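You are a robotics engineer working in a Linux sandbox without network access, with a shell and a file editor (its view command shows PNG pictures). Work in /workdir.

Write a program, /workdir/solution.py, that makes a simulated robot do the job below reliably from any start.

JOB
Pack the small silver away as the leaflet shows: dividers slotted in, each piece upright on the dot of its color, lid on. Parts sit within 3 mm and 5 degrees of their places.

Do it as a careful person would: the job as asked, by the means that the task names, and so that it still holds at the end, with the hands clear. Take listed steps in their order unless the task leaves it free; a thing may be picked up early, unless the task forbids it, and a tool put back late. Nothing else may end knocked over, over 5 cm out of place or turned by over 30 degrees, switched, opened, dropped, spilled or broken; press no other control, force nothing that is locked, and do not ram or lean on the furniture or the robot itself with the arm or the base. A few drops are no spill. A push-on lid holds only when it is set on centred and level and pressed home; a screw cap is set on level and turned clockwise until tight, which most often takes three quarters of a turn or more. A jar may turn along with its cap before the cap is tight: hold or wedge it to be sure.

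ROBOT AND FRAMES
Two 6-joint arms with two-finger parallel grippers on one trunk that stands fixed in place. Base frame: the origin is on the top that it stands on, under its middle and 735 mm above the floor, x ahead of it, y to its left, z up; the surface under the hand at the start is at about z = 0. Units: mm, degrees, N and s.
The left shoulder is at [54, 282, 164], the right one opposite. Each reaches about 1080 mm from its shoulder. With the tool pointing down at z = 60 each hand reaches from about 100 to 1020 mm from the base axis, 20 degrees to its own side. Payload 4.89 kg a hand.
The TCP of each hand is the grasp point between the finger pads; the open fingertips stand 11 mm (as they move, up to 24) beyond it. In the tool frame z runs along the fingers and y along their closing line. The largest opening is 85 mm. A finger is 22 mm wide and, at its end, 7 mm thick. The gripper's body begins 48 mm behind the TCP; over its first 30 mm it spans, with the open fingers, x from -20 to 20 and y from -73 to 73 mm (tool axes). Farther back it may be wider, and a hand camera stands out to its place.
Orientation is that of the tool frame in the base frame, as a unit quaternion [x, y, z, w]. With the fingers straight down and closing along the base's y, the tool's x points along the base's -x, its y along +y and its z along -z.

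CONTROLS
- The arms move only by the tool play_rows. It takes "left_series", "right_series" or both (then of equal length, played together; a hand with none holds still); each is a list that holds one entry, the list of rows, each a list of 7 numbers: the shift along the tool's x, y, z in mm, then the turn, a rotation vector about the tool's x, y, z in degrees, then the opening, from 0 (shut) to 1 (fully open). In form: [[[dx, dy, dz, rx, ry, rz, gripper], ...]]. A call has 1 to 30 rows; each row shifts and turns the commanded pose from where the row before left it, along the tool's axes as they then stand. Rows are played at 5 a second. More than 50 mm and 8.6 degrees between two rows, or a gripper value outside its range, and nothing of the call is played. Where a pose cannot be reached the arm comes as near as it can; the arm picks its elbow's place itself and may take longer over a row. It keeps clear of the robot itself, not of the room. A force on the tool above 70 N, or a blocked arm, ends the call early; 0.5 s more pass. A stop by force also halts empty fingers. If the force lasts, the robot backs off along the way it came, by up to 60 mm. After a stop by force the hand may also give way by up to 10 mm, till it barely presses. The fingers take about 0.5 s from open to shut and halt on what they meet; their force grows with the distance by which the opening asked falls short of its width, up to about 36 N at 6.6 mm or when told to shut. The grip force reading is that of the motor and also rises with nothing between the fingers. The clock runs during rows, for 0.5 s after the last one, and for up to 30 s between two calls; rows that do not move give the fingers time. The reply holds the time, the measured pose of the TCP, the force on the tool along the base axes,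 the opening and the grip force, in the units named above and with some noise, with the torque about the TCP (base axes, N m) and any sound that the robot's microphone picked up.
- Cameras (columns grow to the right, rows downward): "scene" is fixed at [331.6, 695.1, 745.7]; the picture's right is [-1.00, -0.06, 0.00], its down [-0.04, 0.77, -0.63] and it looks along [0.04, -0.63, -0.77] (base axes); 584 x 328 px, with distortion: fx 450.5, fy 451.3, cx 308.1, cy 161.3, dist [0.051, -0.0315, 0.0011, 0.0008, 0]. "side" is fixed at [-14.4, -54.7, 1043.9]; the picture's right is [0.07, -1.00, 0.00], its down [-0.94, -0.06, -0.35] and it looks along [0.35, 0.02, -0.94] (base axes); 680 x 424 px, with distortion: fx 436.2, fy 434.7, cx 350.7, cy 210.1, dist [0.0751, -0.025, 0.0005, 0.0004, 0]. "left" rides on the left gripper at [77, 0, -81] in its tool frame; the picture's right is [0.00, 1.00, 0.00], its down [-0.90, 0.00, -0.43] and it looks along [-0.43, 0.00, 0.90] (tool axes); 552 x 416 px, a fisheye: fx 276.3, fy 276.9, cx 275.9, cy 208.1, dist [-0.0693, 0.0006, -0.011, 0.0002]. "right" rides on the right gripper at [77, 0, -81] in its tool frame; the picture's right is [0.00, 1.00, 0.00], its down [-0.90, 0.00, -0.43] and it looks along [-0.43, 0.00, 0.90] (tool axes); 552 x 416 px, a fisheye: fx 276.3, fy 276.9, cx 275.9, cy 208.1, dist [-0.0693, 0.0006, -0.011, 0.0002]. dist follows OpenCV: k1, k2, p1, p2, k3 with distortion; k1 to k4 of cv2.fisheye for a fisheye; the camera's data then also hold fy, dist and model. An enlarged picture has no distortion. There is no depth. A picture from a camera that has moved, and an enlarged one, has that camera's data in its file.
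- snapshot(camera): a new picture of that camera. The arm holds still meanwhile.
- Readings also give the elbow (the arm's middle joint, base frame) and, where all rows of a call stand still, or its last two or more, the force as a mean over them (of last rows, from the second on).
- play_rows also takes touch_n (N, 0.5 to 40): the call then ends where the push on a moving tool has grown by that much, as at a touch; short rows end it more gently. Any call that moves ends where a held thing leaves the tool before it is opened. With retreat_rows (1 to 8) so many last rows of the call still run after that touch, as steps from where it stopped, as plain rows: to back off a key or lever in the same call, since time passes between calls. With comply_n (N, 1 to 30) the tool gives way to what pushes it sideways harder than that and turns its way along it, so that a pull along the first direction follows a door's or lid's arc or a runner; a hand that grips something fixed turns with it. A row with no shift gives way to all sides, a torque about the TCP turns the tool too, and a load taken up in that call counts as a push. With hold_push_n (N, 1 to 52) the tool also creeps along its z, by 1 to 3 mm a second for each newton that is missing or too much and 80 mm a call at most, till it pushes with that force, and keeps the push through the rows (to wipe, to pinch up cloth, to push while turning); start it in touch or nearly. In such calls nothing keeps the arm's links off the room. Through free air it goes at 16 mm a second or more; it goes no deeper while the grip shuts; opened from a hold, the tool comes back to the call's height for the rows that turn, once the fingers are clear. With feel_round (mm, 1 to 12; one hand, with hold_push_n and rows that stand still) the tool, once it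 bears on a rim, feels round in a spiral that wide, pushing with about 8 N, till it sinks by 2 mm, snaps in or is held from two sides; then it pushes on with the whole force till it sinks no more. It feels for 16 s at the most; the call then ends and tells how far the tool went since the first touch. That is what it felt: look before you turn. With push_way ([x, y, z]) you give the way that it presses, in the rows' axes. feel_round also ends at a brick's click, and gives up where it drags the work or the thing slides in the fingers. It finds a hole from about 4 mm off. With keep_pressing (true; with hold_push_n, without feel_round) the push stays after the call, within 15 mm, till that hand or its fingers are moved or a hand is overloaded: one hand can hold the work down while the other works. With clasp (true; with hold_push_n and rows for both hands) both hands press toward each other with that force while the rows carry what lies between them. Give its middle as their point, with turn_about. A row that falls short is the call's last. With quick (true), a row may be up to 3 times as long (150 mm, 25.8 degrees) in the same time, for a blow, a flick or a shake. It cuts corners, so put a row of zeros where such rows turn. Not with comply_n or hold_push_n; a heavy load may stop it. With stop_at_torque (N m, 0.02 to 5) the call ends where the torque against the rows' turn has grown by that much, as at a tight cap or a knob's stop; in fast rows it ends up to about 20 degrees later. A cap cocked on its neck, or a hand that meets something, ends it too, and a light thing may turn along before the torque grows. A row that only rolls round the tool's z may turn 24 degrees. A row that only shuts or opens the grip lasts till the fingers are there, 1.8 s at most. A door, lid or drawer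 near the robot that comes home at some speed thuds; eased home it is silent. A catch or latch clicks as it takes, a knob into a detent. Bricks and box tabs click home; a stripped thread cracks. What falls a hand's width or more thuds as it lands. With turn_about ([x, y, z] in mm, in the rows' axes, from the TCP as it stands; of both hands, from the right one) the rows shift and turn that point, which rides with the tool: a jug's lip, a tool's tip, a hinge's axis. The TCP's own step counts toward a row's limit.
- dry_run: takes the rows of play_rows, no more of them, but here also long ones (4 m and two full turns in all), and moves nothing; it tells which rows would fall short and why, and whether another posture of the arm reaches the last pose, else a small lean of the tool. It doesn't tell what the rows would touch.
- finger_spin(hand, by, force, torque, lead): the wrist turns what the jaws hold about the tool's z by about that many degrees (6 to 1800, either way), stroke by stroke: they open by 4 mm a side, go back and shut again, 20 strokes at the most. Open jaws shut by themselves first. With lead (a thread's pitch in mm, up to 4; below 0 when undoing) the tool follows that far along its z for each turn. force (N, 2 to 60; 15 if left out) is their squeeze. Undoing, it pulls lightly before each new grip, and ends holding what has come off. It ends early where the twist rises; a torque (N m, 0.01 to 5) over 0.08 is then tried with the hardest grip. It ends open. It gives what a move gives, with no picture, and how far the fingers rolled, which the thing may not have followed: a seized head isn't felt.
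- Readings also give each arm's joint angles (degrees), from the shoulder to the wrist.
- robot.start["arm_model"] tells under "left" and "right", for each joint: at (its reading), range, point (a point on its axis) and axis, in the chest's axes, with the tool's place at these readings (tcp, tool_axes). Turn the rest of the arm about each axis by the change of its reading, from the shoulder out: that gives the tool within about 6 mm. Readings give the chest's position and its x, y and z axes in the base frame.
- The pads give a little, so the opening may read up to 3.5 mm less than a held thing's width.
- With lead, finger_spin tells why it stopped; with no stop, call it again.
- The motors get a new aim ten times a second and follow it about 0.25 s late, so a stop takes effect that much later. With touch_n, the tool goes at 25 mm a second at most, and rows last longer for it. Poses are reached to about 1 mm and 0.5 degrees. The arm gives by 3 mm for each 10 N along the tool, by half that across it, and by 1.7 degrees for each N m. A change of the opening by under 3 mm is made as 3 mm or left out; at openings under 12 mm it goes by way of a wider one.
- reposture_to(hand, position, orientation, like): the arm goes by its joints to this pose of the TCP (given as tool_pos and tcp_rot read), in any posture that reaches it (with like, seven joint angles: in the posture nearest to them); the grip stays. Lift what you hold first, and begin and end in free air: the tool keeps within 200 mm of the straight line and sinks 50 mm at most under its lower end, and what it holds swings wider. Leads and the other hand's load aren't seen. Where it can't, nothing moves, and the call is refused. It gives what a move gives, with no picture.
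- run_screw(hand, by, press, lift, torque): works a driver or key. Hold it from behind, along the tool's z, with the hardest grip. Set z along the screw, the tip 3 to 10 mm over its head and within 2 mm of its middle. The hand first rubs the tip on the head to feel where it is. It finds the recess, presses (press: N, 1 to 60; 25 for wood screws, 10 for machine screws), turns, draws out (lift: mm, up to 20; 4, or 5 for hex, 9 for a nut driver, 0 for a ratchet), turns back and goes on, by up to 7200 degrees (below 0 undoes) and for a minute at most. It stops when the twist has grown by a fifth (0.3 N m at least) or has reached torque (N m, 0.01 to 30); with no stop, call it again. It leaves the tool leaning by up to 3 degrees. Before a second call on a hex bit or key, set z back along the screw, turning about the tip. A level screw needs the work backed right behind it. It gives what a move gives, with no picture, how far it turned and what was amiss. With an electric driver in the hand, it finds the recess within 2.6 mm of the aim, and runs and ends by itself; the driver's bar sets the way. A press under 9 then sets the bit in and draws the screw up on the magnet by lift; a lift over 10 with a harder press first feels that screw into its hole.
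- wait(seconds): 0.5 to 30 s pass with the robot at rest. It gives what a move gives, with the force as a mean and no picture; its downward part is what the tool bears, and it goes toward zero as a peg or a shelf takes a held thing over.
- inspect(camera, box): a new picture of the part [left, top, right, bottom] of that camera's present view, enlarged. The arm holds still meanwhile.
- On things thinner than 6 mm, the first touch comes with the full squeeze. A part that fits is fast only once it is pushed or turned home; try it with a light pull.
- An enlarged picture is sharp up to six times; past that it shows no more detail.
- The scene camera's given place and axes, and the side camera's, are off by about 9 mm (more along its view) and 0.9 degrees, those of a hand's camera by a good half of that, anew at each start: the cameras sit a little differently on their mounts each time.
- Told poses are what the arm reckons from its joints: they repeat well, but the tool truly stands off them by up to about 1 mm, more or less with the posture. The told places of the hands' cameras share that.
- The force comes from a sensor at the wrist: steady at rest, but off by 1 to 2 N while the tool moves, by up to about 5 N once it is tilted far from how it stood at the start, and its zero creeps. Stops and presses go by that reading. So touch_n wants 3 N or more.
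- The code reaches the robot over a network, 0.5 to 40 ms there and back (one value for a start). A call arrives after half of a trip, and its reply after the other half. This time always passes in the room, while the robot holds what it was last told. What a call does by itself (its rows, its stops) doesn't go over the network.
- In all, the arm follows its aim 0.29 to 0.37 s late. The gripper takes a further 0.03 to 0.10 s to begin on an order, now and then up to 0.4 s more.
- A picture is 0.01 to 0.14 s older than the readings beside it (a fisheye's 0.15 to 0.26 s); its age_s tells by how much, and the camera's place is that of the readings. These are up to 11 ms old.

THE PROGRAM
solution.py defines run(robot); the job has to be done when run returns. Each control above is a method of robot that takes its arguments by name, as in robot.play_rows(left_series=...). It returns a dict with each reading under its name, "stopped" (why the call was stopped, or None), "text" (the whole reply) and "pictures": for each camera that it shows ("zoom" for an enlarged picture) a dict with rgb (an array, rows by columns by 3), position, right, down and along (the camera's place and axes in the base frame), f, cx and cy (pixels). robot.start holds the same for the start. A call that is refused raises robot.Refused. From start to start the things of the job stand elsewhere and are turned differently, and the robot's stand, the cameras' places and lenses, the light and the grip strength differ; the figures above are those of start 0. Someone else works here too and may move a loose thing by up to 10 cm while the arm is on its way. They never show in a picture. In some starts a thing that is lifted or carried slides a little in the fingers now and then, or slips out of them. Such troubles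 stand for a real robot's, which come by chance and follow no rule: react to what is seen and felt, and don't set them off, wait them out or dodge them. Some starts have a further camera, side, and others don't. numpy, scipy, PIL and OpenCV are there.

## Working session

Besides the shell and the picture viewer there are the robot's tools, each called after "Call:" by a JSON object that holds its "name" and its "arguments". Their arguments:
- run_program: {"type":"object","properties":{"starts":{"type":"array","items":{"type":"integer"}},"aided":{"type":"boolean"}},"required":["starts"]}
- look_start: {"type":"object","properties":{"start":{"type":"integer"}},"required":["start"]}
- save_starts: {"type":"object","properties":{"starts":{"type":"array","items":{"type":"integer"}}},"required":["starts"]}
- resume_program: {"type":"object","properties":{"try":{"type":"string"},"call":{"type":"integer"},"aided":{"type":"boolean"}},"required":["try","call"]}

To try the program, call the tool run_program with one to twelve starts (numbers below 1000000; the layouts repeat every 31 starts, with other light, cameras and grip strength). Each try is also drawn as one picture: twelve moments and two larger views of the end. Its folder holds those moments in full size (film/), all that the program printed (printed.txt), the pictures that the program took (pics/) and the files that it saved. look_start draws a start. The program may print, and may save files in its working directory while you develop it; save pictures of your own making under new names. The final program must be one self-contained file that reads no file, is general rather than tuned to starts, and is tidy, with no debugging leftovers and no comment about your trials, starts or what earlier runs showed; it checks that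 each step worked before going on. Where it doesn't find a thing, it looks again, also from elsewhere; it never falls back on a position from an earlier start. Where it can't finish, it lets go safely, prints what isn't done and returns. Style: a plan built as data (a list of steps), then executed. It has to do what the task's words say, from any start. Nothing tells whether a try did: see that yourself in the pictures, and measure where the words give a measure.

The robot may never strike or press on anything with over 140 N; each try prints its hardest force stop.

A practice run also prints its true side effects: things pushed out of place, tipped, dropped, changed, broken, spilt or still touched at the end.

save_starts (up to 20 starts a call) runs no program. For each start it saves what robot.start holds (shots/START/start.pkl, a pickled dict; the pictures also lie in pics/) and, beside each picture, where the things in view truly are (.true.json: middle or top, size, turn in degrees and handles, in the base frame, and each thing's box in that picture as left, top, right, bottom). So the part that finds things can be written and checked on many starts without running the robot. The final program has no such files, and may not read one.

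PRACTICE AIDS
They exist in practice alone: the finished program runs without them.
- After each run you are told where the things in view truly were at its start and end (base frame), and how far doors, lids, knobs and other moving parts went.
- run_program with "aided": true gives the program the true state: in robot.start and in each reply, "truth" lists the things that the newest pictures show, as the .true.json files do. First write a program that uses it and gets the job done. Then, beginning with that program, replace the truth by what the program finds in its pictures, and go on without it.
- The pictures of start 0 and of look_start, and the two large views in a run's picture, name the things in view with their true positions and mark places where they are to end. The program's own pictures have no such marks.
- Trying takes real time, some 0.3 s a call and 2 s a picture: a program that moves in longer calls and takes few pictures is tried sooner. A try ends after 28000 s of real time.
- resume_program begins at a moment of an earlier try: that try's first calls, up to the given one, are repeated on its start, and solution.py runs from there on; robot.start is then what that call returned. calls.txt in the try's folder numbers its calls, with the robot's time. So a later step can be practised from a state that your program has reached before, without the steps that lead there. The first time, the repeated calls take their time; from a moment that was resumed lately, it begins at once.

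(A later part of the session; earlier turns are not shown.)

```bash
cd /workdir && cat src/30_cam.py src/40_rig.py src/50_box.py
```

```text
# ---------------------------------------------------------------- cameras

NOMINAL_MOUNT = pose_of((77, 0, -81), rot_y(-25.5) @ rot_z(90))


@dataclass
class Lens:
    focal: np.ndarray
    centre: np.ndarray
    fisheye: np.ndarray = None

    @staticmethod
    def of(picture):
        return Lens(np.array([picture["f"], picture.get("fy", picture["f"])]),
                    np.array([picture["cx"], picture["cy"]]),
                    picture["dist"] if picture.get("model") == "fisheye" else None)

    def bent(self, angle):
        return angle * np.polyval([*self.fisheye[::-1], 1], angle ** 2)

    def pixels(self, local):
        """Pixels of points given in the camera's axes; what it can't see lands far outside."""
        if self.fisheye is None:
            flat = local[..., :2] / np.maximum(local[..., 2:], 1e-3)
        else:
            off = np.hypot(local[..., :1], local[..., 1:2]) + 1e-9
            angle = np.arctan2(off, local[..., 2:])
            flat = local[..., :2] / off * np.where(angle < 1.08, self.bent(angle), 9)
        return np.clip(self.centre + self.focal * flat, -9000, 9000)

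    def rays(self, pixels):
        flat = (np.asarray(pixels, float) - self.centre) / self.focal
        if self.fisheye is None:
            return unit(np.concatenate([flat, np.ones_like(flat[..., :1])], -1))
        off = np.linalg.norm(flat, axis=-1, keepdims=True) + 1e-9
        angles = np.linspace(0, 1.25, 500)
        angle = np.interp(off, self.bent(angles), angles)
        return np.concatenate([flat / off * np.sin(angle), np.cos(angle)], -1)


def sample(image, pixels):
    """The image's values at an array of pixels with at least two axes before the last."""
    grid = np.asarray(pixels, np.float32)
    flat = grid.reshape(len(grid), -1, 2)
    values = cv2.remap(image, flat[..., 0], flat[..., 1], cv2.INTER_LINEAR, borderMode=cv2.BORDER_CONSTANT)
    return values.reshape(grid.shape[:-1] + image.shape[2:])


class View:
    """A picture from a hand's camera with the camera's pose. `in_the_way` holds the robot's parts as balls."""

    def __init__(self, picture, hand, tool, correction, balance, in_the_way):
        self.hand, self.lens = hand, Lens.of(picture)
        self.rgb = (picture["rgb"] * balance).astype(np.float32)
        axes = Rotation.from_matrix(np.array([picture["right"], picture["down"], picture["along"]]).T).as_matrix()
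        self.tool = pose_of(tool[:3, 3], axes @ NOMINAL_MOUNT[:3, :3].T)
        self.correct(correction)
        self.open_view = self.free_pixels(in_the_way)

    def correct(self, correction):
        self.correction = correction
        self.pose = nudged(self.tool @ NOMINAL_MOUNT, correction)
        self.eye, self.to_camera = self.pose[:3, 3], inverse(self.pose)

    def free_pixels(self, balls):
        """1 where neither the robot itself nor the lens's rim is in the way."""
        height, width = self.rgb.shape[:2]
        columns, rows = np.meshgrid(np.arange(1.5, width, 4), np.arange(1.5, height, 4))
        rays = self.lens.rays(np.dstack([columns, rows]))
        centres = apply(self.to_camera, balls[:, :3])
        ranges = np.linalg.norm(centres, axis=1)
        far = ranges > balls[:, 3] + 25
        limit = np.sqrt(1 - ((balls[far, 3] + 2.5) / ranges[far]) ** 2)
        free = (rays @ unit(centres[far]).T < limit).all(-1) & (rays[..., 2] > 0.49)
        free = cv2.resize(free.astype(np.float32), (width, height), interpolation=cv2.INTER_LINEAR)
        free[[0, -1]] = free[:, [0, -1]] = 0
        return free

    def pixels(self, points):
        return self.lens.pixels(apply(self.to_camera, points))

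    def rays(self, pixels):
        return self.lens.rays(pixels) @ self.pose[:3, :3].T

    def on_level(self, pixels, z):
        rays = self.rays(pixels)
        return self.eye + rays * (z - self.eye[2]) / np.minimum(rays[..., 2:], -1e-3)

    def scale(self, point):
        """Pixels for each mm at this point."""
        return self.lens.focal[0] / np.linalg.norm(point - self.eye)

    def sees(self, points):
        return sample(self.open_view, self.pixels(points)[None])[0] > 0.99

    def colours(self, points):
        return sample(self.rgb, self.pixels(points)[None])[0]


@dataclass
class Chart:
    """A level grid of places on which pictures are laid out as seen from straight above."""
    low: tuple
    high: tuple
    step: float

    def places(self, z):
        x, y = np.meshgrid(*[np.arange(a, b, self.step) for a, b in zip(self.low, self.high)])
        return np.dstack([x, y, np.full_like(x, z, dtype=float)])

    def place(self, column, row, z):
        return np.array([self.low[0] + column * self.step, self.low[1] + row * self.step, z])

    def lay_out(self, view, z, image=None):
        pixels = view.pixels(self.places(z))
        return sample(view.rgb if image is None else image, pixels), sample(view.open_view, pixels) > 0.99


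# ---------------------------------------------------------------- fitting outlines to pictures

@dataclass
class Edges:
    """Points on a thing's edges, a direction along each edge, and a direction across it.

    The picture's colour, weighed by `tint`, falls in the direction `out`; without a tint any change counts."""
    points: np.ndarray
    along: np.ndarray
    out: np.ndarray
    tint: np.ndarray

    @staticmethod
    def of(points, along, out, tint=(0, 0, 0)):
        return Edges(*[np.broadcast_to(np.asarray(v, float), np.shape(points)) for v in (points, along, out, tint)])

    @staticmethod
    def join(parts):
        return Edges(*[np.concatenate(column) for column in zip(*[vars(part).values() for part in parts])])

    def only(self, keep):
        return Edges(*[column[keep] for column in vars(self).values()])


BRIGHT = np.ones(3) / 3


def circle_edges(centre, radius, tint, count=36):
    angles = np.arange(count) * 2 * np.pi / count
    out = np.c_[np.cos(angles), np.sin(angles), np.zeros(count)]
    return Edges.of(np.add(centre, radius * out), np.cross(UP, out), out, tint)


def line_edges(a, b, out, tint=(0, 0, 0), spacing=4.0):
    count = max(2, int(np.linalg.norm(np.subtract(b, a)) / spacing))
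    return Edges.of(np.linspace(a, b, 2 * count + 1)[1::2], unit(np.subtract(b, a)), out, tint)


@dataclass
class Sighting:
    """Where a view shows edge points of a thing: a pixel and a normal for each."""
    view: View
    edges: Edges
    pixels: np.ndarray
    normals: np.ndarray
    scale: np.ndarray
    sought: int

    def misses(self, pose):
        """How far the points lie off the edges that were seen, in mm, with the thing at this pose."""
        return ((self.view.pixels(apply(pose, self.edges.points)) - self.pixels) * self.normals).sum(1) / self.scale


def seek_edges(view, pose, edges, reach, least=0.07):
    """Looks up to `reach` mm to either side of each edge point for the edge in the picture."""
    points = apply(pose, edges.points)
    pixels = view.pixels(points)
    along = unit(view.pixels(points + edges.along @ pose[:3, :3].T) - pixels)
    normals = along[:, ::-1] * (1, -1)
    normals *= np.sign(((view.pixels(points + edges.out @ pose[:3, :3].T) - pixels) * normals).sum(1))[:, None]
    scale = view.lens.focal[0] / np.linalg.norm(points - view.eye, axis=1)
    span = int(np.ceil(reach * np.median(scale))) + 4
    steps = np.arange(-span, span + 1.0)
    across = pixels[:, None] + steps[:, None] * normals[:, None]
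    shown = (sample(view.open_view, across[:, [span - 3, span, span + 3]]) > 0.99).all(1)
    width = np.clip(0.5 * np.median(scale), 1, 3)
    strip = np.mean([sample(view.rgb, across + k * width * along[:, None]) for k in (-1, -0.5, 0, 0.5, 1)], 0)
    fall = -3 * ndimage.gaussian_filter1d(strip, 1.1, axis=1, order=1, mode="nearest")
    tinted = np.abs(edges.tint).sum(1, keepdims=True) > 0
    score = np.where(tinted, np.einsum("nsc,nc->ns", fall, edges.tint), np.linalg.norm(fall, axis=2) / 1.7)
    score = score / (strip.mean((1, 2))[:, None] + 15) * (sample(view.open_view, across) > 0.99)
    best = 1 + (score * (1 - 0.5 * (steps / span) ** 2))[:, 1:-1].argmax(1)
    before, peak, after = (score[np.arange(len(best)), best + k] for k in (-1, 0, 1))
    offset = steps[best] + np.clip((after - before) / (2 * (2 * peak - before - after) + 1e-9), -0.5, 0.5)
    keep = shown & (peak > least) & (peak >= np.maximum(before, after)) & (np.abs(offset) < span - 2)
    found = pixels + offset[:, None] * normals
    return Sighting(view, edges.only(keep), found[keep], normals[keep], scale[keep], int(shown.sum()))


def fit_pose(views, pose, edges_for, slack, reaches, axes=None):
    """Moves the pose till the thing's edges meet those in the views; also gives the share of edges that do.

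    `slack` tells how freely the pose may go along and about the axes (its own if left out), 0 for not at all."""
    slack = np.asarray(slack, float)
    free = slack > 0
    step = np.zeros(6)
    frame = pose if axes is None else pose_of(pose[:3, 3], axes)
    offset = inverse(frame) @ pose
    for reach in reaches:
        now = nudged(frame, step) @ offset
        sightings = [seek_edges(view, now, edges_for(view, now), reach) for view in views]

        def misses(values):
            step[free] = values
            trial = nudged(frame, step) @ offset
            return np.concatenate([s.misses(trial) for s in sightings] + [0.3 * values / slack[free]])

        step[free] = least_squares(misses, step[free].copy(), loss="cauchy", f_scale=max(0.15, reach / 5),
                                   x_scale=slack[free], max_nfev=25).x
    now = nudged(frame, step) @ offset
    met = sum((np.abs(s.misses(now)) < np.maximum(0.45, 0.9 / s.scale)).sum() for s in sightings)
    return now, met / max(20, sum(s.sought for s in sightings))


# ---------------------------------------------------------------- driving the robot

POSTURE = (1, 1)
READY = np.array([0.0, -12.0, 104.0, 92.0, 90.0, 0.0])


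def line(a, b, stride=30.0, swing=6.0):
    """Poses on the straight way from a (left out) to b."""
    distance, angle = apart(a, b)
    count = int(max(1, np.ceil(distance / stride), np.ceil(angle / swing)))
    return [between(a, b, (k + 1) / count) for k in range(count)]


def joint_steps(hand, corners, stride, swing):
    """Joint angles along straight legs between the corners, the first one included."""
    steps = [corners[:1]]
    for a, b in zip(corners, corners[1:]):
        probe = tool_poses(hand, np.linspace(a, b, 9))
        distance, angle = np.max([apart(p, q) for p, q in zip(probe, probe[1:])], 0) * 8
        count = int(np.ceil(max(distance / stride, angle / swing, np.abs(b - a).max() / swing, 1)))
        steps.append(np.linspace(a, b, count + 1)[1:])
    return np.concatenate(steps)


class Arm:
    """One arm: its readings, the pose it was last sent to, and its camera."""

    def __init__(self, robot, hand):
        self.robot, self.hand, self.reading = robot, hand, robot.start
        self.lens = Lens.of(robot.start["pictures"][hand])
        self.frame = np.array(robot.start["pictures"][hand]["rgb"].shape[1::-1])
        self.correction, self.balance, self.other = np.zeros(6), np.ones(3), None
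        self.aim, self.jaw, self.settled, self.dropped = self.pose, 1.0, True, False
        self.outlook = View(robot.start["pictures"][hand], hand, self.pose, self.correction, self.balance,
                            placed(self.pose, hand_balls(FULL_OPENING))).open_view

    def read(self, name):
        return np.array(self.reading[f"{self.hand}_{name}"], float)

    @property
    def pose(self):
        return pose_of(self.read("tool_pos"), Rotation.from_quat(self.read("tcp_rot")).as_matrix())

    @property
    def joints(self):
        return np.delete(self.read("joint angles"), 2)

    @property
    def opening(self):
        return float(self.read("opening"))

    @property
    def mount(self):
        return nudged(NOMINAL_MOUNT, self.correction)

    def series(self, poses):
        steps = [inverse(a) @ b for a, b in zip([self.aim, *poses], poses)]
        return {f"{self.hand}_series": [[[*s[:3, 3].tolist(), *turn_of(s[:3, :3]).tolist(), self.jaw] for s in steps]]}

    def can_follow(self, poses):
        """Asks the robot whether it would get through these poses."""
        poses = poses[::-1][::int(np.ceil(len(poses) / 30))][::-1]
        try:
            return "fall short" not in self.robot.dry_run(**self.series(poses))["text"]
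        except self.robot.Refused:
            return False

    def play(self, poses, **options):
        """Goes through the poses. Gives True if a touch that was asked for ended the move."""
        self.settled = False
        for first in range(0, len(poses), 30):
            part = poses[first:first + 30]
            self.reading = self.robot.play_rows(**self.series(part), **options)
            why = self.reading["stopped"]
            self.aim = self.pose if why or "hold_push_n" in options else part[-1]
            if why and "as was asked" in why:
                return True
            if why:
                self.dropped = "left the" in why or "slipped" in why
                raise Trouble(f"the {self.hand} arm was {why}")
        return False

    def slide(self, pose, stride=30.0, **options):
        return self.play(line(self.aim, pose, stride), **options)

    def settle(self):
        """Lets the arm come to rest in free air and takes its pose from the readings."""
        if not self.settled:
            self.reading = self.robot.wait(seconds=0.5)
            self.aim, self.settled = self.pose, True

    def go_exactly(self, pose):
        for attempt in range(3):
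            self.settle()
            distance, angle = apart(self.aim, pose)
            if distance < 0.3 and angle < 0.15:
                return
            if distance > 6 and attempt > 0:
                raise Trouble(f"the {self.hand} arm does not get to its pose")
            self.slide(pose)
        self.settle()

    def set_jaw(self, opening):
        """The opening for the moves to come."""
        self.jaw = float(np.clip(opening / FULL_OPENING, 0, 1))

    def grip(self, opening):
        self.set_jaw(opening)
        self.play([self.aim] * 2)
        return self.opening

    def view_of(self, picture, depth=np.inf):
        """The picture as a view, in which the robot's parts within this depth count as being in the way."""
        links = [beads(a[0], b[0], radius + 6) for arm in (self, self.other)
                 for a, b, radius in arm_rods(arm.hand, arm.joints)]
        parts = np.concatenate([placed(self.pose, hand_balls(self.opening)), TRUNK_BALLS, *links])
        near = np.linalg.norm(parts[:, :3] - (self.pose @ self.mount)[:3, 3], axis=1) - parts[:, 3] < depth
        return View(picture, self.hand, self.pose, self.correction, self.balance, parts[near])

    def snapshot(self):
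        self.settle()
        return self.view_of(self.robot.snapshot(camera=self.hand)["pictures"][self.hand])

    def close_up(self, points):
        """An enlarged picture that takes in these points as far as the camera sees them."""
        self.settle()
        local = apply(inverse(self.pose @ self.mount), points)
        offsets = np.clip(self.lens.pixels(local), 0, self.frame) - self.lens.centre
        low, high = offsets.min(0) - 2, offsets.max(0) + 2
        shrink = min(1, 0.92 * self.lens.focal[0] / np.linalg.norm(np.maximum(np.abs(low), np.abs(high))))
        low, high = (np.clip(self.lens.centre + shrink * corner, 0, self.frame) for corner in (low, high))
        if (high - low).min() < 12:
            return self.snapshot()
        picture = self.robot.inspect(camera=self.hand, box=[int(v) for v in (*low, *high)])["pictures"]["zoom"]
        return self.view_of(picture, np.linalg.norm(local, axis=1).max())


def ball_points(centre, radius):
    """Points all round a ball."""
    ways = np.array([way for way in itertools.product((-1, 0, 1), repeat=3) if any(way)])
    return np.add(centre, radius * unit(ways))


def room_gap(hand, joints, balls, solids):
    """The least gap between the solids and the arm with these balls at its tool, for rows of joint angles."""
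    links = rod_balls(arm_rods(hand, joints)[4:], 5)
    return np.minimum(gap_to(solids, balls_at(tool_poses(hand, joints), balls), balls[:, 3]),
                      gap_to(solids, *links) - 5)


def find_way(hand, start, goal, other_joints, balls, load, solids, seed=0):
    """Corners of a way through free air, in joint angles: straight, or by way of one or two higher poses."""
    def gaps(joints):
        return np.c_[own_gap(hand, joints, other_joints, load), room_gap(hand, joints, np.r_[balls, load], solids)]

    needed = np.minimum(gaps(np.array([start, goal])).min(0) - 1, (0, 4))

    def is_free(a, b):
        return bool((gaps(joint_steps(hand, np.array([a, b]), 14, 5)) >= needed).all())

    if seed == 0 and is_free(start, goal):
        return np.array([start, goal])
    if min(start[0], goal[0]) < READY[0] - 100 and max(start[0], goal[0]) > READY[0]:
        legs = [find_way(hand, a, b, other_joints, balls, load, solids, seed) for a, b in ((start, READY), (READY, goal))]
        return None if any(leg is None for leg in legs) else np.r_[legs[0], legs[1][1:]]
    random = np.random.default_rng(seed)
    shares = random.uniform(-0.1, 1.1, (400, 1)) + random.normal(0, 0.15, (400, 6))
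    poses = tool_poses(hand, start + np.clip(shares, -0.1, 1.1) * (goal - start))
    spread = np.linspace(0.15, 1, 400)[:, None]
    poses[:, :3, 3] += spread * (random.normal(0, 110, (400, 3)) * (1, 1, 0.5) + (40, 0, 130))
    stops = solve_joints(hand, poses, POSTURE)
    stops = stops[~np.isnan(stops).any(1) & (np.abs(stops[:, 4] - 90) < 75)]
    stops = np.r_[stops[(gaps(stops) >= needed).all(1)][:80], [READY]]
    from_start, to_goal = [], []
    for stop in stops:
        early, late = is_free(start, stop), is_free(stop, goal)
        if early and late:
            return np.array([start, stop, goal])
        for a, b in [(stop, b) for b in to_goal[-4:] if early] + [(a, stop) for a in from_start[-4:] if late]:
            if is_free(a, b):
                return np.array([start, a, b, goal])
        from_start += [stop] * early
        to_goal += [stop] * late
    return None


# ---------------------------------------------------------------- the box
# Its frame lies in the middle of its floor, with y along its length.

MAT_Z, FLOOR_Z, RIM_HEIGHT, BOX_INSIDE, DOT_RADIUS = 8.0, 20.0, 25.4, (116.0, 290.0), 20.0
FLOOR_COLOUR = np.array([200, 190, 165])
DOTS = np.array([(60.0 * i, 58.0 * j, 0.0) for j in range(-2, 3) for i in (-0.5, 0.5)])
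DOT_EDGES = Edges.join([circle_edges(dot, DOT_RADIUS, -BRIGHT) for dot in DOTS])
TABLE = Chart((-110, -640), (640, 560), 2.0)


def rectangle_edges(half_x, half_y, z, tint=(0, 0, 0), spacing=4.0):
    return Edges.join(
        [line_edges((s * half_x, 5 - half_y, z), (s * half_x, half_y - 5, z), (s, 0, 0), tint, spacing) for s in (-1, 1)]
        + [line_edges((5 - half_x, s * half_y, z), (half_x - 5, s * half_y, z), (0, s, 0), tint, spacing) for s in (-1, 1)])


RIM_EDGES = rectangle_edges(BOX_INSIDE[0] / 2, BOX_INSIDE[1] / 2, RIM_HEIGHT, -BRIGHT)
BOX_EDGES = Edges.join([DOT_EDGES, RIM_EDGES])


def stencil(chart, yaw, reach):
    """The x and y of a square patch of the chart in the frame of a thing turned by yaw."""
    ticks = np.arange(-int(reach / chart.step), int(reach / chart.step) + 1) * chart.step
    return np.moveaxis(np.dstack(np.meshgrid(ticks, ticks)) @ rot_z(yaw)[:2, :2], 2, 0)


def correlate(image, kernel):
    return cv2.filter2D(image.astype(np.float32), -1, kernel.astype(np.float32), borderType=cv2.BORDER_CONSTANT)


def floor_pattern(x, y):
    """Which of these places belong to the empty box's floor, and which are pale."""
    return (np.abs(x) < 52) & (np.abs(y) < 139), np.min([np.hypot(x - dot[0], y - dot[1]) for dot in DOTS], 0) > DOT_RADIUS


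def rim_pattern(x, y):
    """Which of these places lie on or just outside the box's rim, and which are pale."""
    out = np.maximum(np.abs(x) - BOX_INSIDE[0] / 2, np.abs(y) - BOX_INSIDE[1] / 2)
    return (out > -1) & (out < 11), out < 5


def spot_box(view, pattern, height, yaws):
    """The box's rough pose by a pattern at this height above its floor, or None."""
    colours, shown = TABLE.lay_out(view, FLOOR_Z + height)
    pale = np.log(colours.min(2) + 10)
    pale = np.clip(pale - cv2.GaussianBlur(pale, (0, 0), 20 / TABLE.step), -0.25, 0.25) * shown
    best = (0.55, None)
    for yaw in yaws:
        inside, light = pattern(*stencil(TABLE, yaw, 175))
        kernel = (light - light[inside].mean()) * inside
        score = correlate(pale, kernel) / np.sqrt((correlate(pale ** 2, inside) + 10) * (kernel ** 2).sum())
        row, column = np.unravel_index(score.argmax(), score.shape)
        if score[row, column] > best[0]:
            best = (score[row, column], pose_of(TABLE.place(column, row, FLOOR_Z), rot_z(yaw)))
    return best[1]


def calibrate(views, box):
    """Finds how the camera truly sits on its hand, and the box's pose, from views of the dots."""
    sightings = []
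    for view in views:
        seen, share = fit_pose([view], box, lambda *_: DOT_EDGES, (12, 12, 12, 1, 1, 2), (9, 9, 9, 5, 3, 1.5))
        if share > 0.5:
            sightings.append(seek_edges(view, seen, DOT_EDGES, 1.2))
    if len(sightings) < 4:
        raise Trouble("too few views show the dots")

    def box_at(values):
        return nudged(box, [*values[6:9], 0, 0, values[9]])

    def misses(values):
        for sighting in sightings:
            sighting.view.correct(values[:6].copy())
        height = box_at(values)[2, 3] - FLOOR_Z
        return np.concatenate([0.1 * s.misses(box_at(values)) for s in sightings] + [values[:3] / 100, [0.3 * height]])

    fit = least_squares(misses, np.r_[views[0].correction, np.zeros(4)], loss="soft_l1", f_scale=0.1)
    if 10 * np.median(np.abs(fit.fun)) > 0.45:
        raise Trouble("the views of the dots do not agree")
    return fit.x[:6], box_at(fit.x)


def read_dots(view, box):
    """The floor's colour, and for each dot the kind of piece that belongs on it."""
    def colour(places):
        return np.median(view.colours(apply(box, places)), 0)

    floor = colour([(0, y, 0) for y in range(-120, 121, 8)])
    kinds = []
    for dot in DOTS:
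        red, green, blue = colour(dot + circle_edges((0, 0, 0), 8, BRIGHT).points) / floor
        kinds.append("pepper pot" if red > 1.6 * green else "salt cellar" if blue > 1.6 * green else "cup")
    return floor, kinds
```

```bash
cd /workdir && cat src/55_models.py src/57_find.py
```

```text
# ---------------------------------------------------------------- the things
# A thing's frame lies at its middle, with z up when it stands as it should.

GOLD, RED, MAROON, BLUE, GREEN = np.array([(0.2, 0.4, -1), (0.7, -1, 0), (1, -1, 0), (-0.5, -0.5, 1), (-1, 0.9, 0)])
PLAIN = np.zeros(3)


def tinge(rgb, tint):
    return (rgb @ tint / (rgb.mean(-1) + 15)).astype(np.float32)


def paint(rgb, tint):
    """From 0 to 1, how surely these colours have the tint."""
    return np.clip((tinge(rgb, tint) - 0.08) / 0.2, 0, 1)


def thinned(edges, eye):
    """Leaves out the points that this eye sees close beside earlier ones."""
    rays = unit(eye - edges.points)
    crowded = cdist(rays, rays) * np.linalg.norm(eye - edges.points, axis=1) < 1.9
    keep = np.zeros(len(rays), bool)
    for k, near in enumerate(crowded):
        keep[k] = not (near & keep).any()
    return edges.only(keep)


@dataclass
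class Grasp:
    """The tool's pose and the point between the pads in the thing's frame, and the thing's width there."""
    tool: np.ndarray
    contact: np.ndarray
    width: float
    risk: float

    @staticmethod
    def at(contact, depth, width, turn=LEVEL, risk=0.0):
        """A grasp that is turned like this from straight down, with the fingertips `depth` beyond the contact."""
        axes = turn @ DOWN
        return Grasp(pose_of(contact + (depth - fingertip(width)) * axes[:, 2], axes), contact, width, risk)


class Turned:
    """A round piece: a profile of (radius, height), a painted band, and rings where its look changes.

    A ring is (radius, height, outward and upward part of the way in which the tint falls, tint)."""
    TIP_HEIGHT = 35
    symmetries = np.array([pose_of(axes=rot_z(yaw)) for yaw in range(0, 360, 15)])

    def __init__(self, profile, tint, band, rings, grip_height):
        profile = np.array(profile, float)
        self.tint, self.radius, self.height = tint, *profile.max(0)
        self.profile, self.band = profile - (0, self.height / 2), np.subtract(band, self.height / 2)
        self.rings = Edges.join([self.ring(*ring) for ring in rings])
        self.rests = (0, min(range(80, 100), key=lambda tilt: self.lowest(rot_y(tilt))), 180)
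        stretches = [np.linspace(a, b, 2 + int(np.linalg.norm(b - a) / 2.5))
                     for a, b in zip(self.profile, self.profile[1:])]
        section = np.concatenate([np.c_[s, np.tile(unit(s[-1] - s[0])[::-1] * (1, -1), (len(s), 1))] for s in stretches])
        radius, z, outward, upward = (column[:, None, None] for column in section.T)
        around = np.array([heading(angle) for angle in range(0, 361, 8)])
        self.skin = np.concatenate([radius * around + z * UP, outward * around + upward * UP], 2)
        self.balls = np.concatenate([beads(*[(self.radius - 4) * way + s * (self.height / 2 - 4) * UP for s in (-1, 1)], 5, 3)
                                     for way in around[::5]])
        self.grasps = []
        for slant in sorted(range(-150, 151, 15), key=abs):
            z = grip_height - self.height / 2 - (9 if abs(slant) > 125 else 0)
            depth = grip_height - self.TIP_HEIGHT if abs(slant) < 20 else 8 if abs(slant) < 125 else 6
            self.grasps.append(Grasp.at(z * UP, depth, 2 * self.radius_at(z), rot_y(slant), 1.0 * (abs(slant) > 125)))
        self.grasps += [Grasp.at(0 * UP, 8, self.height, rot_x(side), 1.5) for side in (-90, 90)]

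    def ring(self, radius, z, outward, upward, tint):
        edges = circle_edges((0, 0, z - self.height / 2), radius, tint, 45)
        return Edges.of(edges.points, edges.along, unit(outward * edges.out + upward * UP), tint)

    def radius_at(self, z):
        return np.interp(z, self.profile[1:-1, 1], self.profile[1:-1, 0], left=0, right=0)

    def solids(self, pose):
        return [Drum(nudged(pose, (0, 0, -self.height / 2, 0, 0, 0)), self.radius, self.height)]

    def edges(self, eye):
        """The edges that show from this eye, which is given in the thing's frame."""
        facing = ((eye - self.skin[..., :3]) * self.skin[..., 3:]).sum(2)
        found = []
        for skin, level in ((self.skin, facing), (self.skin.swapaxes(0, 1), facing.T)):
            crossed = level[1:] * level[:-1] < 0
            share = (level[:-1][crossed] / (level[:-1] - level[1:])[crossed])[:, None]
            found.append(skin[:-1][crossed] * (1 - share) + skin[1:][crossed] * share)
        points, normals = np.split(np.concatenate(found), 2, 1)
        painted = (points[:, 2:] >= self.band[0]) & (points[:, 2:] <= self.band[1])
        outline = Edges.of(points, unit(np.cross(normals, eye - points)), unit(normals), painted * self.tint)
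        edges = Edges.join([self.rings, outline])
        sight = edges.points[:, None] + np.arange(1.0, 62, 1.5)[:, None] * unit(eye - edges.points)[:, None]
        clear = np.hypot(sight[..., 0], sight[..., 1]) > self.radius_at(sight[..., 2]) - 0.25
        return thinned(edges.only(clear.all(1)), eye)

    def lowest(self, axes):
        """How far the thing reaches below its middle when it is turned like this."""
        return np.max(self.profile[:, 0] * np.hypot(axes[2, 0], axes[2, 1]) - self.profile[:, 1] * axes[2, 2])


class Slab:
    """A flat-sided thing with its length along x."""
    symmetries = np.array([np.eye(4), pose_of(axes=rot_z(180))])

    def __init__(self, size, tint, crease, grasps, notches=()):
        self.size, self.height, self.tint, self.grasps = np.array(size, float), size[2], tint, grasps
        self.radius, self.crease = np.linalg.norm(self.size) / 2, crease
        self.sides, balls, axes = [], [], np.eye(3)
        for (i, j), a, b in itertools.product(((2, 1), (2, 0), (0, 1)), (1, -1), (1, -1)):
            first, second, along = a * axes[i], b * axes[j], axes[3 - i - j]
            middle, length = (first + second) * self.size / 2, self.size @ along
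            half = along * max(length / 2 - 2, 0.5)
            edges = line_edges(middle - half, middle + half, first + second, tint, max(2.5, length / 40))
            plain = [all(abs(x - notch) > 6 for notch in notches) for x in edges.points[:, 0]]
            self.sides.append((first, second, edges.only(np.array(plain))))
            balls.append(beads(middle - half, middle + half, 2, 10))
        self.balls = np.concatenate(balls)

    def solids(self, pose):
        return [Block(pose, self.size)]

    def edges(self, eye):
        creases, outline = [], []
        for first, second, edges in self.sides:
            sight = eye - edges.points.mean(0)
            shown = [sight @ face > 0.17 * abs(sight @ (first + second - face)) for face in (first, second)]
            if shown[0] != shown[1]:
                outline.append(edges)
            elif shown[0] and first[2] > 0 and sight @ first > 0.8 * abs(sight @ second):
                creases.append(Edges.of(edges.points, edges.along, second - first, self.crease))
        return thinned(Edges.join(creases + outline), eye)

    def lowest(self, axes):
        return np.abs(axes[2]) @ self.size / 2


class Lid(Slab):
    KNOB_RADIUS, KNOB_HEIGHT = 12.0, 24.0
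    symmetries = np.eye(4)[None]

    def __init__(self, size):
        self.knob = (size[2] / 2 + self.KNOB_HEIGHT) * UP
        grasps = [Grasp.at(self.knob - 5 * UP, 13, 2 * self.KNOB_RADIUS, rot_z(yaw)) for yaw in (90, -90)]
        super().__init__(size, MAROON, PLAIN, grasps)

    def solids(self, pose):
        return super().solids(pose) + [Drum(pose @ pose_of(self.height / 2 * UP), self.KNOB_RADIUS, self.KNOB_HEIGHT)]


class Divider(Slab):
    """A thin strip with notches half-way into its upper (side 1) or lower edge (side -1).

    The other places along it: where it is gripped, where its holder's blocks are, where it may be pinched when
    it lies, and the mark, which is the first end or notch that the hand's camera sees beyond the fingers."""

    def __init__(self, length, notches, side, grip_place, block_place, pinch_places, mark):
        super().__init__((length, 3, 30), BRIGHT, BRIGHT, [self.face_grasp(grip_place)], notches)
        self.notches = np.array([(x + dx, 0, side * z) for x in notches for dx in (-0.6, 0.6) for z in (6, 9, 12)])
        self.block_place, self.pinch_places, self.mark = block_place, pinch_places, mark
        self.press_places = (25 - length / 2, length / 2 - 25)

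    @staticmethod
    def face_grasp(place, yaw=0, depth=9):
        return Grasp.at(np.array([place, 0, 5]), depth, 3, rot_z(yaw))

    def edge_grasps(self, pose):
        """Grasps from straight above across a lying divider, with the fingertips just over its lower edge."""
        lean = abs(pose[2, 2])
        depth, width = lean * self.height / 2 - 1.5, self.size[1:] @ (lean, np.sqrt(1 - lean ** 2))
        return [Grasp.at(np.array([x, 0, 0]), depth, width, pose[:3, :3].T @ rot_z(yaw_of(pose) + yaw))
                for x in self.pinch_places for yaw in (0, 180)]

    def blocks(self, pose):
        """The holder of a divider that stands in this pose."""
        return [Block(pose @ pose_of((side * self.block_place, 0, -9)), (16, 16, 12)) for side in (-1, 1)]

    def right_way_up(self, views, pose):
        """The pose of a lying divider, or the same turned about, whichever has the notches where the views show them."""
        def gaps(pose):
            return sum(np.abs(view.colours(apply(pose, self.notches)) - view.colours(apply(pose, self.notches + (9, 0, 0)))).sum()
                       for view in views)

        return max(pose, pose @ pose_of(axes=rot_y(180)), key=gaps)

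    def has_slid(self, view, pose):
        """Whether a held divider's mark is out of its place, as seen along the top edge."""
        step = 0.25
        x, y = np.meshgrid(np.arange(-22, 10, step), np.arange(-2.75, 2.8, step))
        strip = np.log(sample(view.rgb, view.pixels(apply(pose, np.dstack([self.mark + x, y, 0 * x + self.height / 2])))) + 15)
        flanks = np.linalg.norm(np.gradient(strip[:, :40].mean(1), axis=0), axis=1)
        width = int(self.size[1] / step)
        middle = width // 2 + (flanks[:-width] * flanks[width:]).argmax()
        slope = ndimage.gaussian_filter1d(strip[middle - 2:middle + 3].mean(0), 1 / step, axis=0, order=1, mode="nearest")
        change = np.linalg.norm(slope, axis=1) / step
        change *= change == ndimage.maximum_filter1d(change, 9)
        return change[x[0] < -3.5].max() > 0.055 or change[np.abs(x[0]) <= 3.5].max() < 0.02


MODELS = {
    "long divider": Divider(288, (-87, -29, 29, 87), 1, 0, 115, (-116, -58, -10, 10, 58, 116), 83),
    "short divider": Divider(114, (0,), -1, -18, 40, (-45, -30, -16, 16, 30, 45), 57),
    "cup": Turned([(0, 0), (18, 0), (18, 2.2), (8, 6), (3.6, 10), (5.2, 15.5), (3.4, 20.5), (5, 22.5), (11, 26),
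                   (14.8, 30), (17, 35), (18.3, 42), (19, 50), (19, 56), (0, 56)], GOLD, (99, 99),
                  [(18, 56, 1, 0, GOLD), (19, 56, 1, 1, PLAIN), (18, 2.2, 1, 1, PLAIN)], 50),
    "pepper pot": Turned([(0, 0), (19, 0), (19, 3), (16.3, 6), (15, 41.5), (16, 42), (16, 45.5), (13.6, 51), (9, 54.4),
                          (4, 55.8), (0, 56)], RED, (6.5, 41),
                         [(16.3, 6, 0.3, -1, RED), (16, 42, -0.3, 1, RED), (19, 3, 1, 1, PLAIN)], 43),
    "salt cellar": Turned([(0, 0), (18, 0), (18, 2.5), (9, 8), (11, 12), (19, 17), (20, 19), (20, 26), (19.5, 26.2),
                           (19.5, 47), (0, 47)], BLUE, (26.1, 47.5),
                          [(17, 47, 1, 0, PLAIN), (20, 26, 0.3, -1, BLUE), (18, 2.5, 1, 1, PLAIN)], 40),
    "lid": Lid((306, 132, 64)),
}
PIECES, DIVIDERS = ("cup", "pepper pot", "salt cellar"), ("long divider", "short divider")
SEATS = {"long divider": [pose_of((0, 0, 15), rot_z(-90))], "lid": [pose_of((0, 0, 31), rot_z(-90))],
         "short divider": [pose_of((0, y, 15)) for y in (-87, -29, 29, 87)]}


def clear_sight(eye, points, solids):
    """Which points no solid hides from the eye; only the first stretch of each sight line is tested."""
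    sight = points[:, None] + np.arange(3.0, 150, 2.5)[:, None] * unit(eye - points)[:, None]
    return gap_to(solids, sight, 0) > 0


def fit_model(model, views, pose, slack, reaches, solids=(), axes=None, tinted=True):
    near = [solid for solid in solids if solid.distance(pose[:3, 3]) < model.radius + 70]

    def edges_for(view, now):
        edges = model.edges(apply(inverse(now), view.eye))
        edges.tint = edges.tint * tinted
        return edges.only(clear_sight(view.eye, apply(now, edges.points), near))

    return fit_pose(views, pose, edges_for, slack, reaches, axes)


def fit_slab(model, views, pose, solids):
    """Fits a divider or the lid near this pose; if that is poor, also as if it leant or rested on something."""
    along, lying = pose[:3, 0], pose[2, 2] < 0.7
    turns = [(20 if lying else 11) * along, 450 / model.radius * np.cross(UP, along)]
    best = (pose, 0)
    for rise, turn in itertools.product((0, 6, 12), [0 * UP, *turns, *np.negative(turns)]):
        guess = pose_of(pose[:3, 3] + rise * UP, spin(turn) @ pose[:3, :3])
        fit = fit_model(model, views, guess, (5, 4, 4, 8, 3, 1) if lying else (5, 5, 2, 1, 1, 3), (6, 3, 1.5, 1), solids)
        if fit[1] > best[1] + 0.05:
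            best = fit
        if best[1] > (0.85 if lying else 0.68):
            break
    standing = pose_of((*best[0][:2, 3], MAT_Z + model.height / 2), rot_z(yaw_of(best[0])))
    if (np.array(apart(standing, best[0])) < (3, 2)).all():
        return fit_model(model, views, standing, (3, 3, 0, 0, 0, 1), (1.5, 1), solids)[0], best[1]
    return best


def painted_right(model, views, pose, solids):
    """False if the views show a piece's painted band and it has not its colour."""
    points, normals = np.split(model.skin.reshape(-1, 6), 2, 1)
    band = (points[:, 2] > model.band[0] + 1) & (points[:, 2] < model.band[1] - 1)
    points, normals, found = apply(pose, points[band]), normals[band] @ pose[:3, :3].T, []
    for view in views if band.any() else ():
        shown = ((unit(view.eye - points) * normals).sum(1) > 0.25) & view.sees(points) & clear_sight(view.eye, points, solids)
        found += list(paint(view.colours(points), model.tint)[shown])
    return len(found) < 20 or np.mean(found) > 0.08


def brought_to_rest(model, views, pose, levels, solids):
    """A piece's pose, made exact if it stands or lies on one of these levels."""
    pose = levelled(pose)
    for tilt, level in itertools.product(model.rests, levels):
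        axes = rot_z(yaw_of(pose @ pose_of(axes=rot_z(90))) - 90) @ rot_y(tilt)
        resting = pose_of((*pose[:2, 3], level + model.lowest(axes)), axes)
        if (np.array(apart(resting, pose)) < 4).all():
            slack = (4, 4, 0, 0, 0, 4 * (0 < tilt < 180))
            return fit_model(model, views, resting, slack, (1.5, 1, 0.8), solids, LEVEL)[0]
    return pose


def fit_held(model, view, pose, pads):
    """Fits a thing that may have turned about the pads' closing line or sunk; `pads` is the tool's frame at the contact."""
    def misgiving(fit):
        distance, angle = apart(fit[0], pose)
        return distance / 200 + angle / 150 - fit[1]

    near, steady = fit_model(model, [view], pose, (1, 1, 0, 0, 0, 0), (1.2, 0.8), axes=tipping(unit(view.eye - pose[:3, 3])))
    steady *= apart(near, pose)[0] < 1.3
    if steady > 0.85:
        return pose, steady
    guesses = [shifted(pads @ pose_of(axes=rot_y(turn)) @ inverse(pads) @ pose, -sink * UP)
               for turn in (0, -7, 7, -15, 15, -24, 24) for sink in (0, 3, 6, 10)]
    slid, share = min([fit_model(model, [view], guess, (2, 0.3, 2, 0.5, 3, 0.5), (2, 1.2, 0.8), axes=pads[:3, :3])
                       for guess in guesses], key=misgiving)
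    return (slid, share) if share > steady + 0.2 else (pose, steady)


# ---------------------------------------------------------------- finding things on the table

class Patch:
    """The surroundings of a place as one view shows them, with their edges brought out."""
    STEP, REACH = 0.7, 130

    def __init__(self, view, centre, tint):
        self.eye, self.range, self.ray = view.eye, np.linalg.norm(centre - view.eye), unit(centre - view.eye)
        self.axes = tipping(self.ray)[:, :2]
        ticks = np.arange(-self.REACH, self.REACH + 1) * self.STEP
        pixels = view.pixels(centre + np.dstack(np.meshgrid(ticks, ticks)) @ self.axes.T)
        rgb = sample(cv2.GaussianBlur(view.rgb, (0, 0), max(0.4, 0.35 * view.scale(centre))), pixels)
        self.shown = cv2.erode((sample(view.open_view, pixels) > 0.99).astype(np.float32), np.ones((5, 5)))
        xx, xy, yy = edge_moments(rgb)
        self.grain = self.blurred(np.dstack([xx - yy, 2 * xy]) / (xx + yy + 0.003)[..., None])
        self.slope = self.blurred(-4 * np.dstack(gradient(paint(rgb, tint))))

    def blurred(self, image):
        return cv2.GaussianBlur(image * self.shown[..., None], (0, 0), 0.9 / self.STEP).reshape(-1, 2)

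    def cells(self, points):
        offsets = points - self.eye
        return (offsets @ self.axes) * self.range / (offsets @ self.ray)[..., None] / self.STEP

    def support(self, pose, edges, shifts):
        """How well the picture bears out these edges of a thing, for each shift of its pose."""
        points = apply(pose, edges.points)
        cells = self.cells(points)
        normals = unit(self.cells(points + edges.along @ pose[:3, :3].T) - cells)[:, ::-1] * (1, -1)
        normals *= np.sign(((self.cells(points + edges.out @ pose[:3, :3].T) - cells) * normals).sum(1))[:, None]
        moves = self.cells(pose[:3, 3] + shifts) - self.cells(pose[:3, 3])
        row = (1, 2 * self.REACH + 1)
        where = ((np.round(cells) + self.REACH) @ row).astype(int) + (np.round(moves) @ row).astype(int)[:, None]
        doubled = np.c_[normals[:, 0] ** 2 - normals[:, 1] ** 2, 2 * normals.prod(1)]
        tinted = edges.tint.any(1)
        return (np.tensordot(self.grain.take(where, 0, mode="clip"), doubled, 2)
                + np.tensordot(self.slope.take(where[:, tinted], 0, mode="clip"), normals[tinted], 2)
                - 0.12 * self.shown.take(where, mode="clip") @ (1 + 3 * tinted)) / 100


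def gradient(image):
    return [cv2.Sobel(image, cv2.CV_32F, *order, scale=1 / 8) for order in ((1, 0), (0, 1))]


def edge_moments(rgb):
    dx, dy = gradient(np.log(rgb + 15))
    return (dx * dx).sum(2), (dx * dy).sum(2), (dy * dy).sum(2)


@functools.lru_cache(maxsize=None)
def usual_edges(model, slant, distance):
    return model.edges(distance * rot_y(slant) @ UP)


def attitudes(*tilts):
    return [rot_z(yaw) @ rot_y(tilt) for tilt, step in tilts for yaw in range(0, 360, step)]


RESTING = attitudes((0, 360), (17, 45), (90, 10))
TUMBLED = RESTING + attitudes((32, 20), (48, 15), (62, 15), (76, 15), (105, 15), (125, 20), (150, 30), (180, 360))


def search_pose(model, views, near, levels, turns=RESTING, reach=24):
    """Tries a piece in these attitudes round a place, on supports of these heights; gives (score, pose)."""
    patches = [Patch(view, np.array([*near[:2], np.mean(levels) + 25]), model.tint) for view in views]
    ticks = np.arange(-reach, reach + 1, 2.0)
    shifts = np.array([(x, y, 0) for x in ticks for y in ticks if np.hypot(x, y) <= reach])
    best = (-np.inf, None)
    for axes, level in itertools.product(turns, levels):
        pose = pose_of((*near[:2], level + model.lowest(axes)), axes)
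        scores = 0
        for patch in patches:
            eye = apply(inverse(pose), patch.eye)
            edges = usual_edges(model, 4 * round(angle_between(eye, UP) / 4), 40 * round(patch.range / 40))
            facing = nudged(pose, (0, 0, 0, 0, 0, np.degrees(np.arctan2(eye[1], eye[0]))))
            scores = scores + patch.support(facing, edges, shifts) / len(patches)
        if scores.max() > best[0]:
            best = (scores.max(), shifted(pose, shifts[scores.argmax()]))
    return best


def blend(views, z, feature):
    """A feature of the pictures laid out on the table at this height, and where it is known; steep views count most."""
    total, weights, places = 0, 0, TABLE.places(z)
    for view in views:
        pixels = view.pixels(places)
        weight = (sample(view.open_view, pixels) > 0.99) * unit(view.eye - places)[..., 2] ** 8
        total, weights = total + weight * sample(feature(view), pixels), weights + weight
    return (total / (weights + 1e-6)).astype(np.float32), weights > 0.03


def busyness(view):
    """High where edges of several directions meet."""
    xx, xy, yy = edge_moments(cv2.GaussianBlur(view.rgb, (0, 0), 1.0))
    weight = cv2.erode(view.open_view, np.ones((5, 5))) / (xx + yy + 0.006)
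    xx, xy, yy = (cv2.GaussianBlur(v * weight, (0, 0), 7) for v in (xx, xy, yy))
    return xx + yy - np.hypot(xx - yy, 2 * xy)


def peaks(score, least, spacing):
    """Rows and columns of the local maxima, the highest first."""
    tops = np.argwhere((score > least) & (score == ndimage.maximum_filter(score, int(2 * spacing / TABLE.step))))
    return tops[np.argsort(-score[tuple(tops.T)])]


def best_views(views, place, count):
    """The steepest views that show a place."""
    showing = [view for view in views if view.sees(ball_points(place, 25)).mean() > 0.75]
    return sorted(showing, key=lambda view: unit(place - view.eye)[2])[:count]


def hunches(kind, views):
    """Places where a piece of this kind may be, by its paint or, for a lying cup, by its many edges."""
    z = {"cup": 58, "pepper pot": 26, "salt cellar": 42}[kind]
    painted, known = blend(views, z, lambda view: paint(view.rgb, MODELS[kind].tint))
    tops = list(peaks(cv2.GaussianBlur(painted * known, (0, 0), 8 / TABLE.step), 0.05, 22))
    if kind == "cup":
        tops += list(peaks(np.multiply(*blend(views, 24, busyness)), 0.17, 22))
    return [TABLE.place(column, row, 30) for row, column in tops]


def either_side(image, offset, axis):
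    return np.maximum(np.roll(image, offset, axis), np.roll(image, -offset, axis))


def spot_oblongs(level, known, z, size, yaws, contrast):
    """The rectangles of this size that stand out from a chart on all sides, as (score, pose), the clearest first."""
    level = np.where(known, level, level[known].mean()).astype(np.float32)
    length, width = (2 * int(side / TABLE.step / 2) + 1 for side in size)
    side = int(np.hypot(*level.shape))
    best, turn = np.full(level.shape, -np.inf), np.zeros(level.shape)
    for yaw in yaws:
        warp = cv2.getRotationMatrix2D((level.shape[1] / 2, level.shape[0] / 2), float(yaw), 1)
        warp[:, 2] += (side - np.array(level.shape[::-1])) / 2
        turned = cv2.warpAffine(level, warp, (side, side), borderMode=cv2.BORDER_REPLICATE)

        flanks = either_side(cv2.blur(turned, (5, 3)), width // 2 + 3, 0)
        ridge = np.clip((cv2.blur(turned, (5, width)) - flanks) / contrast, 0, 1)
        weakest = cv2.erode(cv2.blur(ridge, (7, 1)), np.ones((1, length - 8)))
        score = (cv2.blur(ridge, (length, 1)) + weakest - either_side(ridge, length // 2 + 4, 1)) / 2
        score = cv2.warpAffine(score, warp, level.shape[::-1], flags=cv2.WARP_INVERSE_MAP | cv2.INTER_LINEAR) * known
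        best, turn = np.maximum(best, score), np.where(score > best, yaw, turn)
    return [(best[row, column], pose_of(TABLE.place(column, row, z), rot_z(turn[row, column])))
            for row, column in peaks(best, 0.25, 20)]


def lightness(view):
    return np.log(view.rgb[..., :2].mean(2) + 15)


def spot_mat(views):
    """The green mat as a block."""
    green = np.multiply(*blend(views, MAT_Z, lambda view: tinge(view.rgb, GREEN))) > 0.17
    green = ndimage.binary_opening(green, iterations=3)
    labels, count = ndimage.label(green)
    wide = np.isin(labels, [k + 1 for k in range(count) if (labels == k + 1).sum() * TABLE.step ** 2 > 4000])
    if not wide.any():
        raise Trouble("the mat is not in sight")
    middle, size, yaw = cv2.minAreaRect(TABLE.places(0)[wide][:, :2].astype(np.float32))
    return Block(pose_of((*middle, 0), rot_z(yaw)), (size[0] + 6, size[1] + 6, 2 * MAT_Z))


def spot_leaflet(views, box):
    """The leaflet that leans on its stand behind the box, as solids."""
    def whiteness(view):
        return np.clip((view.rgb.min(2) / (view.rgb.max(2) + 5) - 0.6) / 0.1, 0, 1)

    beyond = TABLE.places(0) - box[:3, 3]
    white = np.multiply(*blend(views, 15, whiteness)) * (beyond[..., 0] > 100) * (np.abs(beyond[..., 1]) < 400)
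    depth, width = int(30 / TABLE.step), int(420 / TABLE.step)
    sheet = cv2.blur(white, (depth, width))
    score = sheet - np.roll(sheet, depth, 1) - 0.3 * either_side(cv2.blur(white, (depth, 9)), width // 2 + 5, 0)
    row, column = np.unravel_index(score.argmax(), score.shape)
    if score[row, column] < 0.15:
        raise Trouble("the leaflet is not in sight")
    foot = pose_of(TABLE.place(column, row, 0) - (17, 0, 0))
    return [Block(foot @ pose_of(axes=rot_y(26)) @ pose_of((25, 0, 140)), (50, 430, 330)),
            Block(foot @ pose_of((140, 0, 75)), (150, 430, 150))]
```

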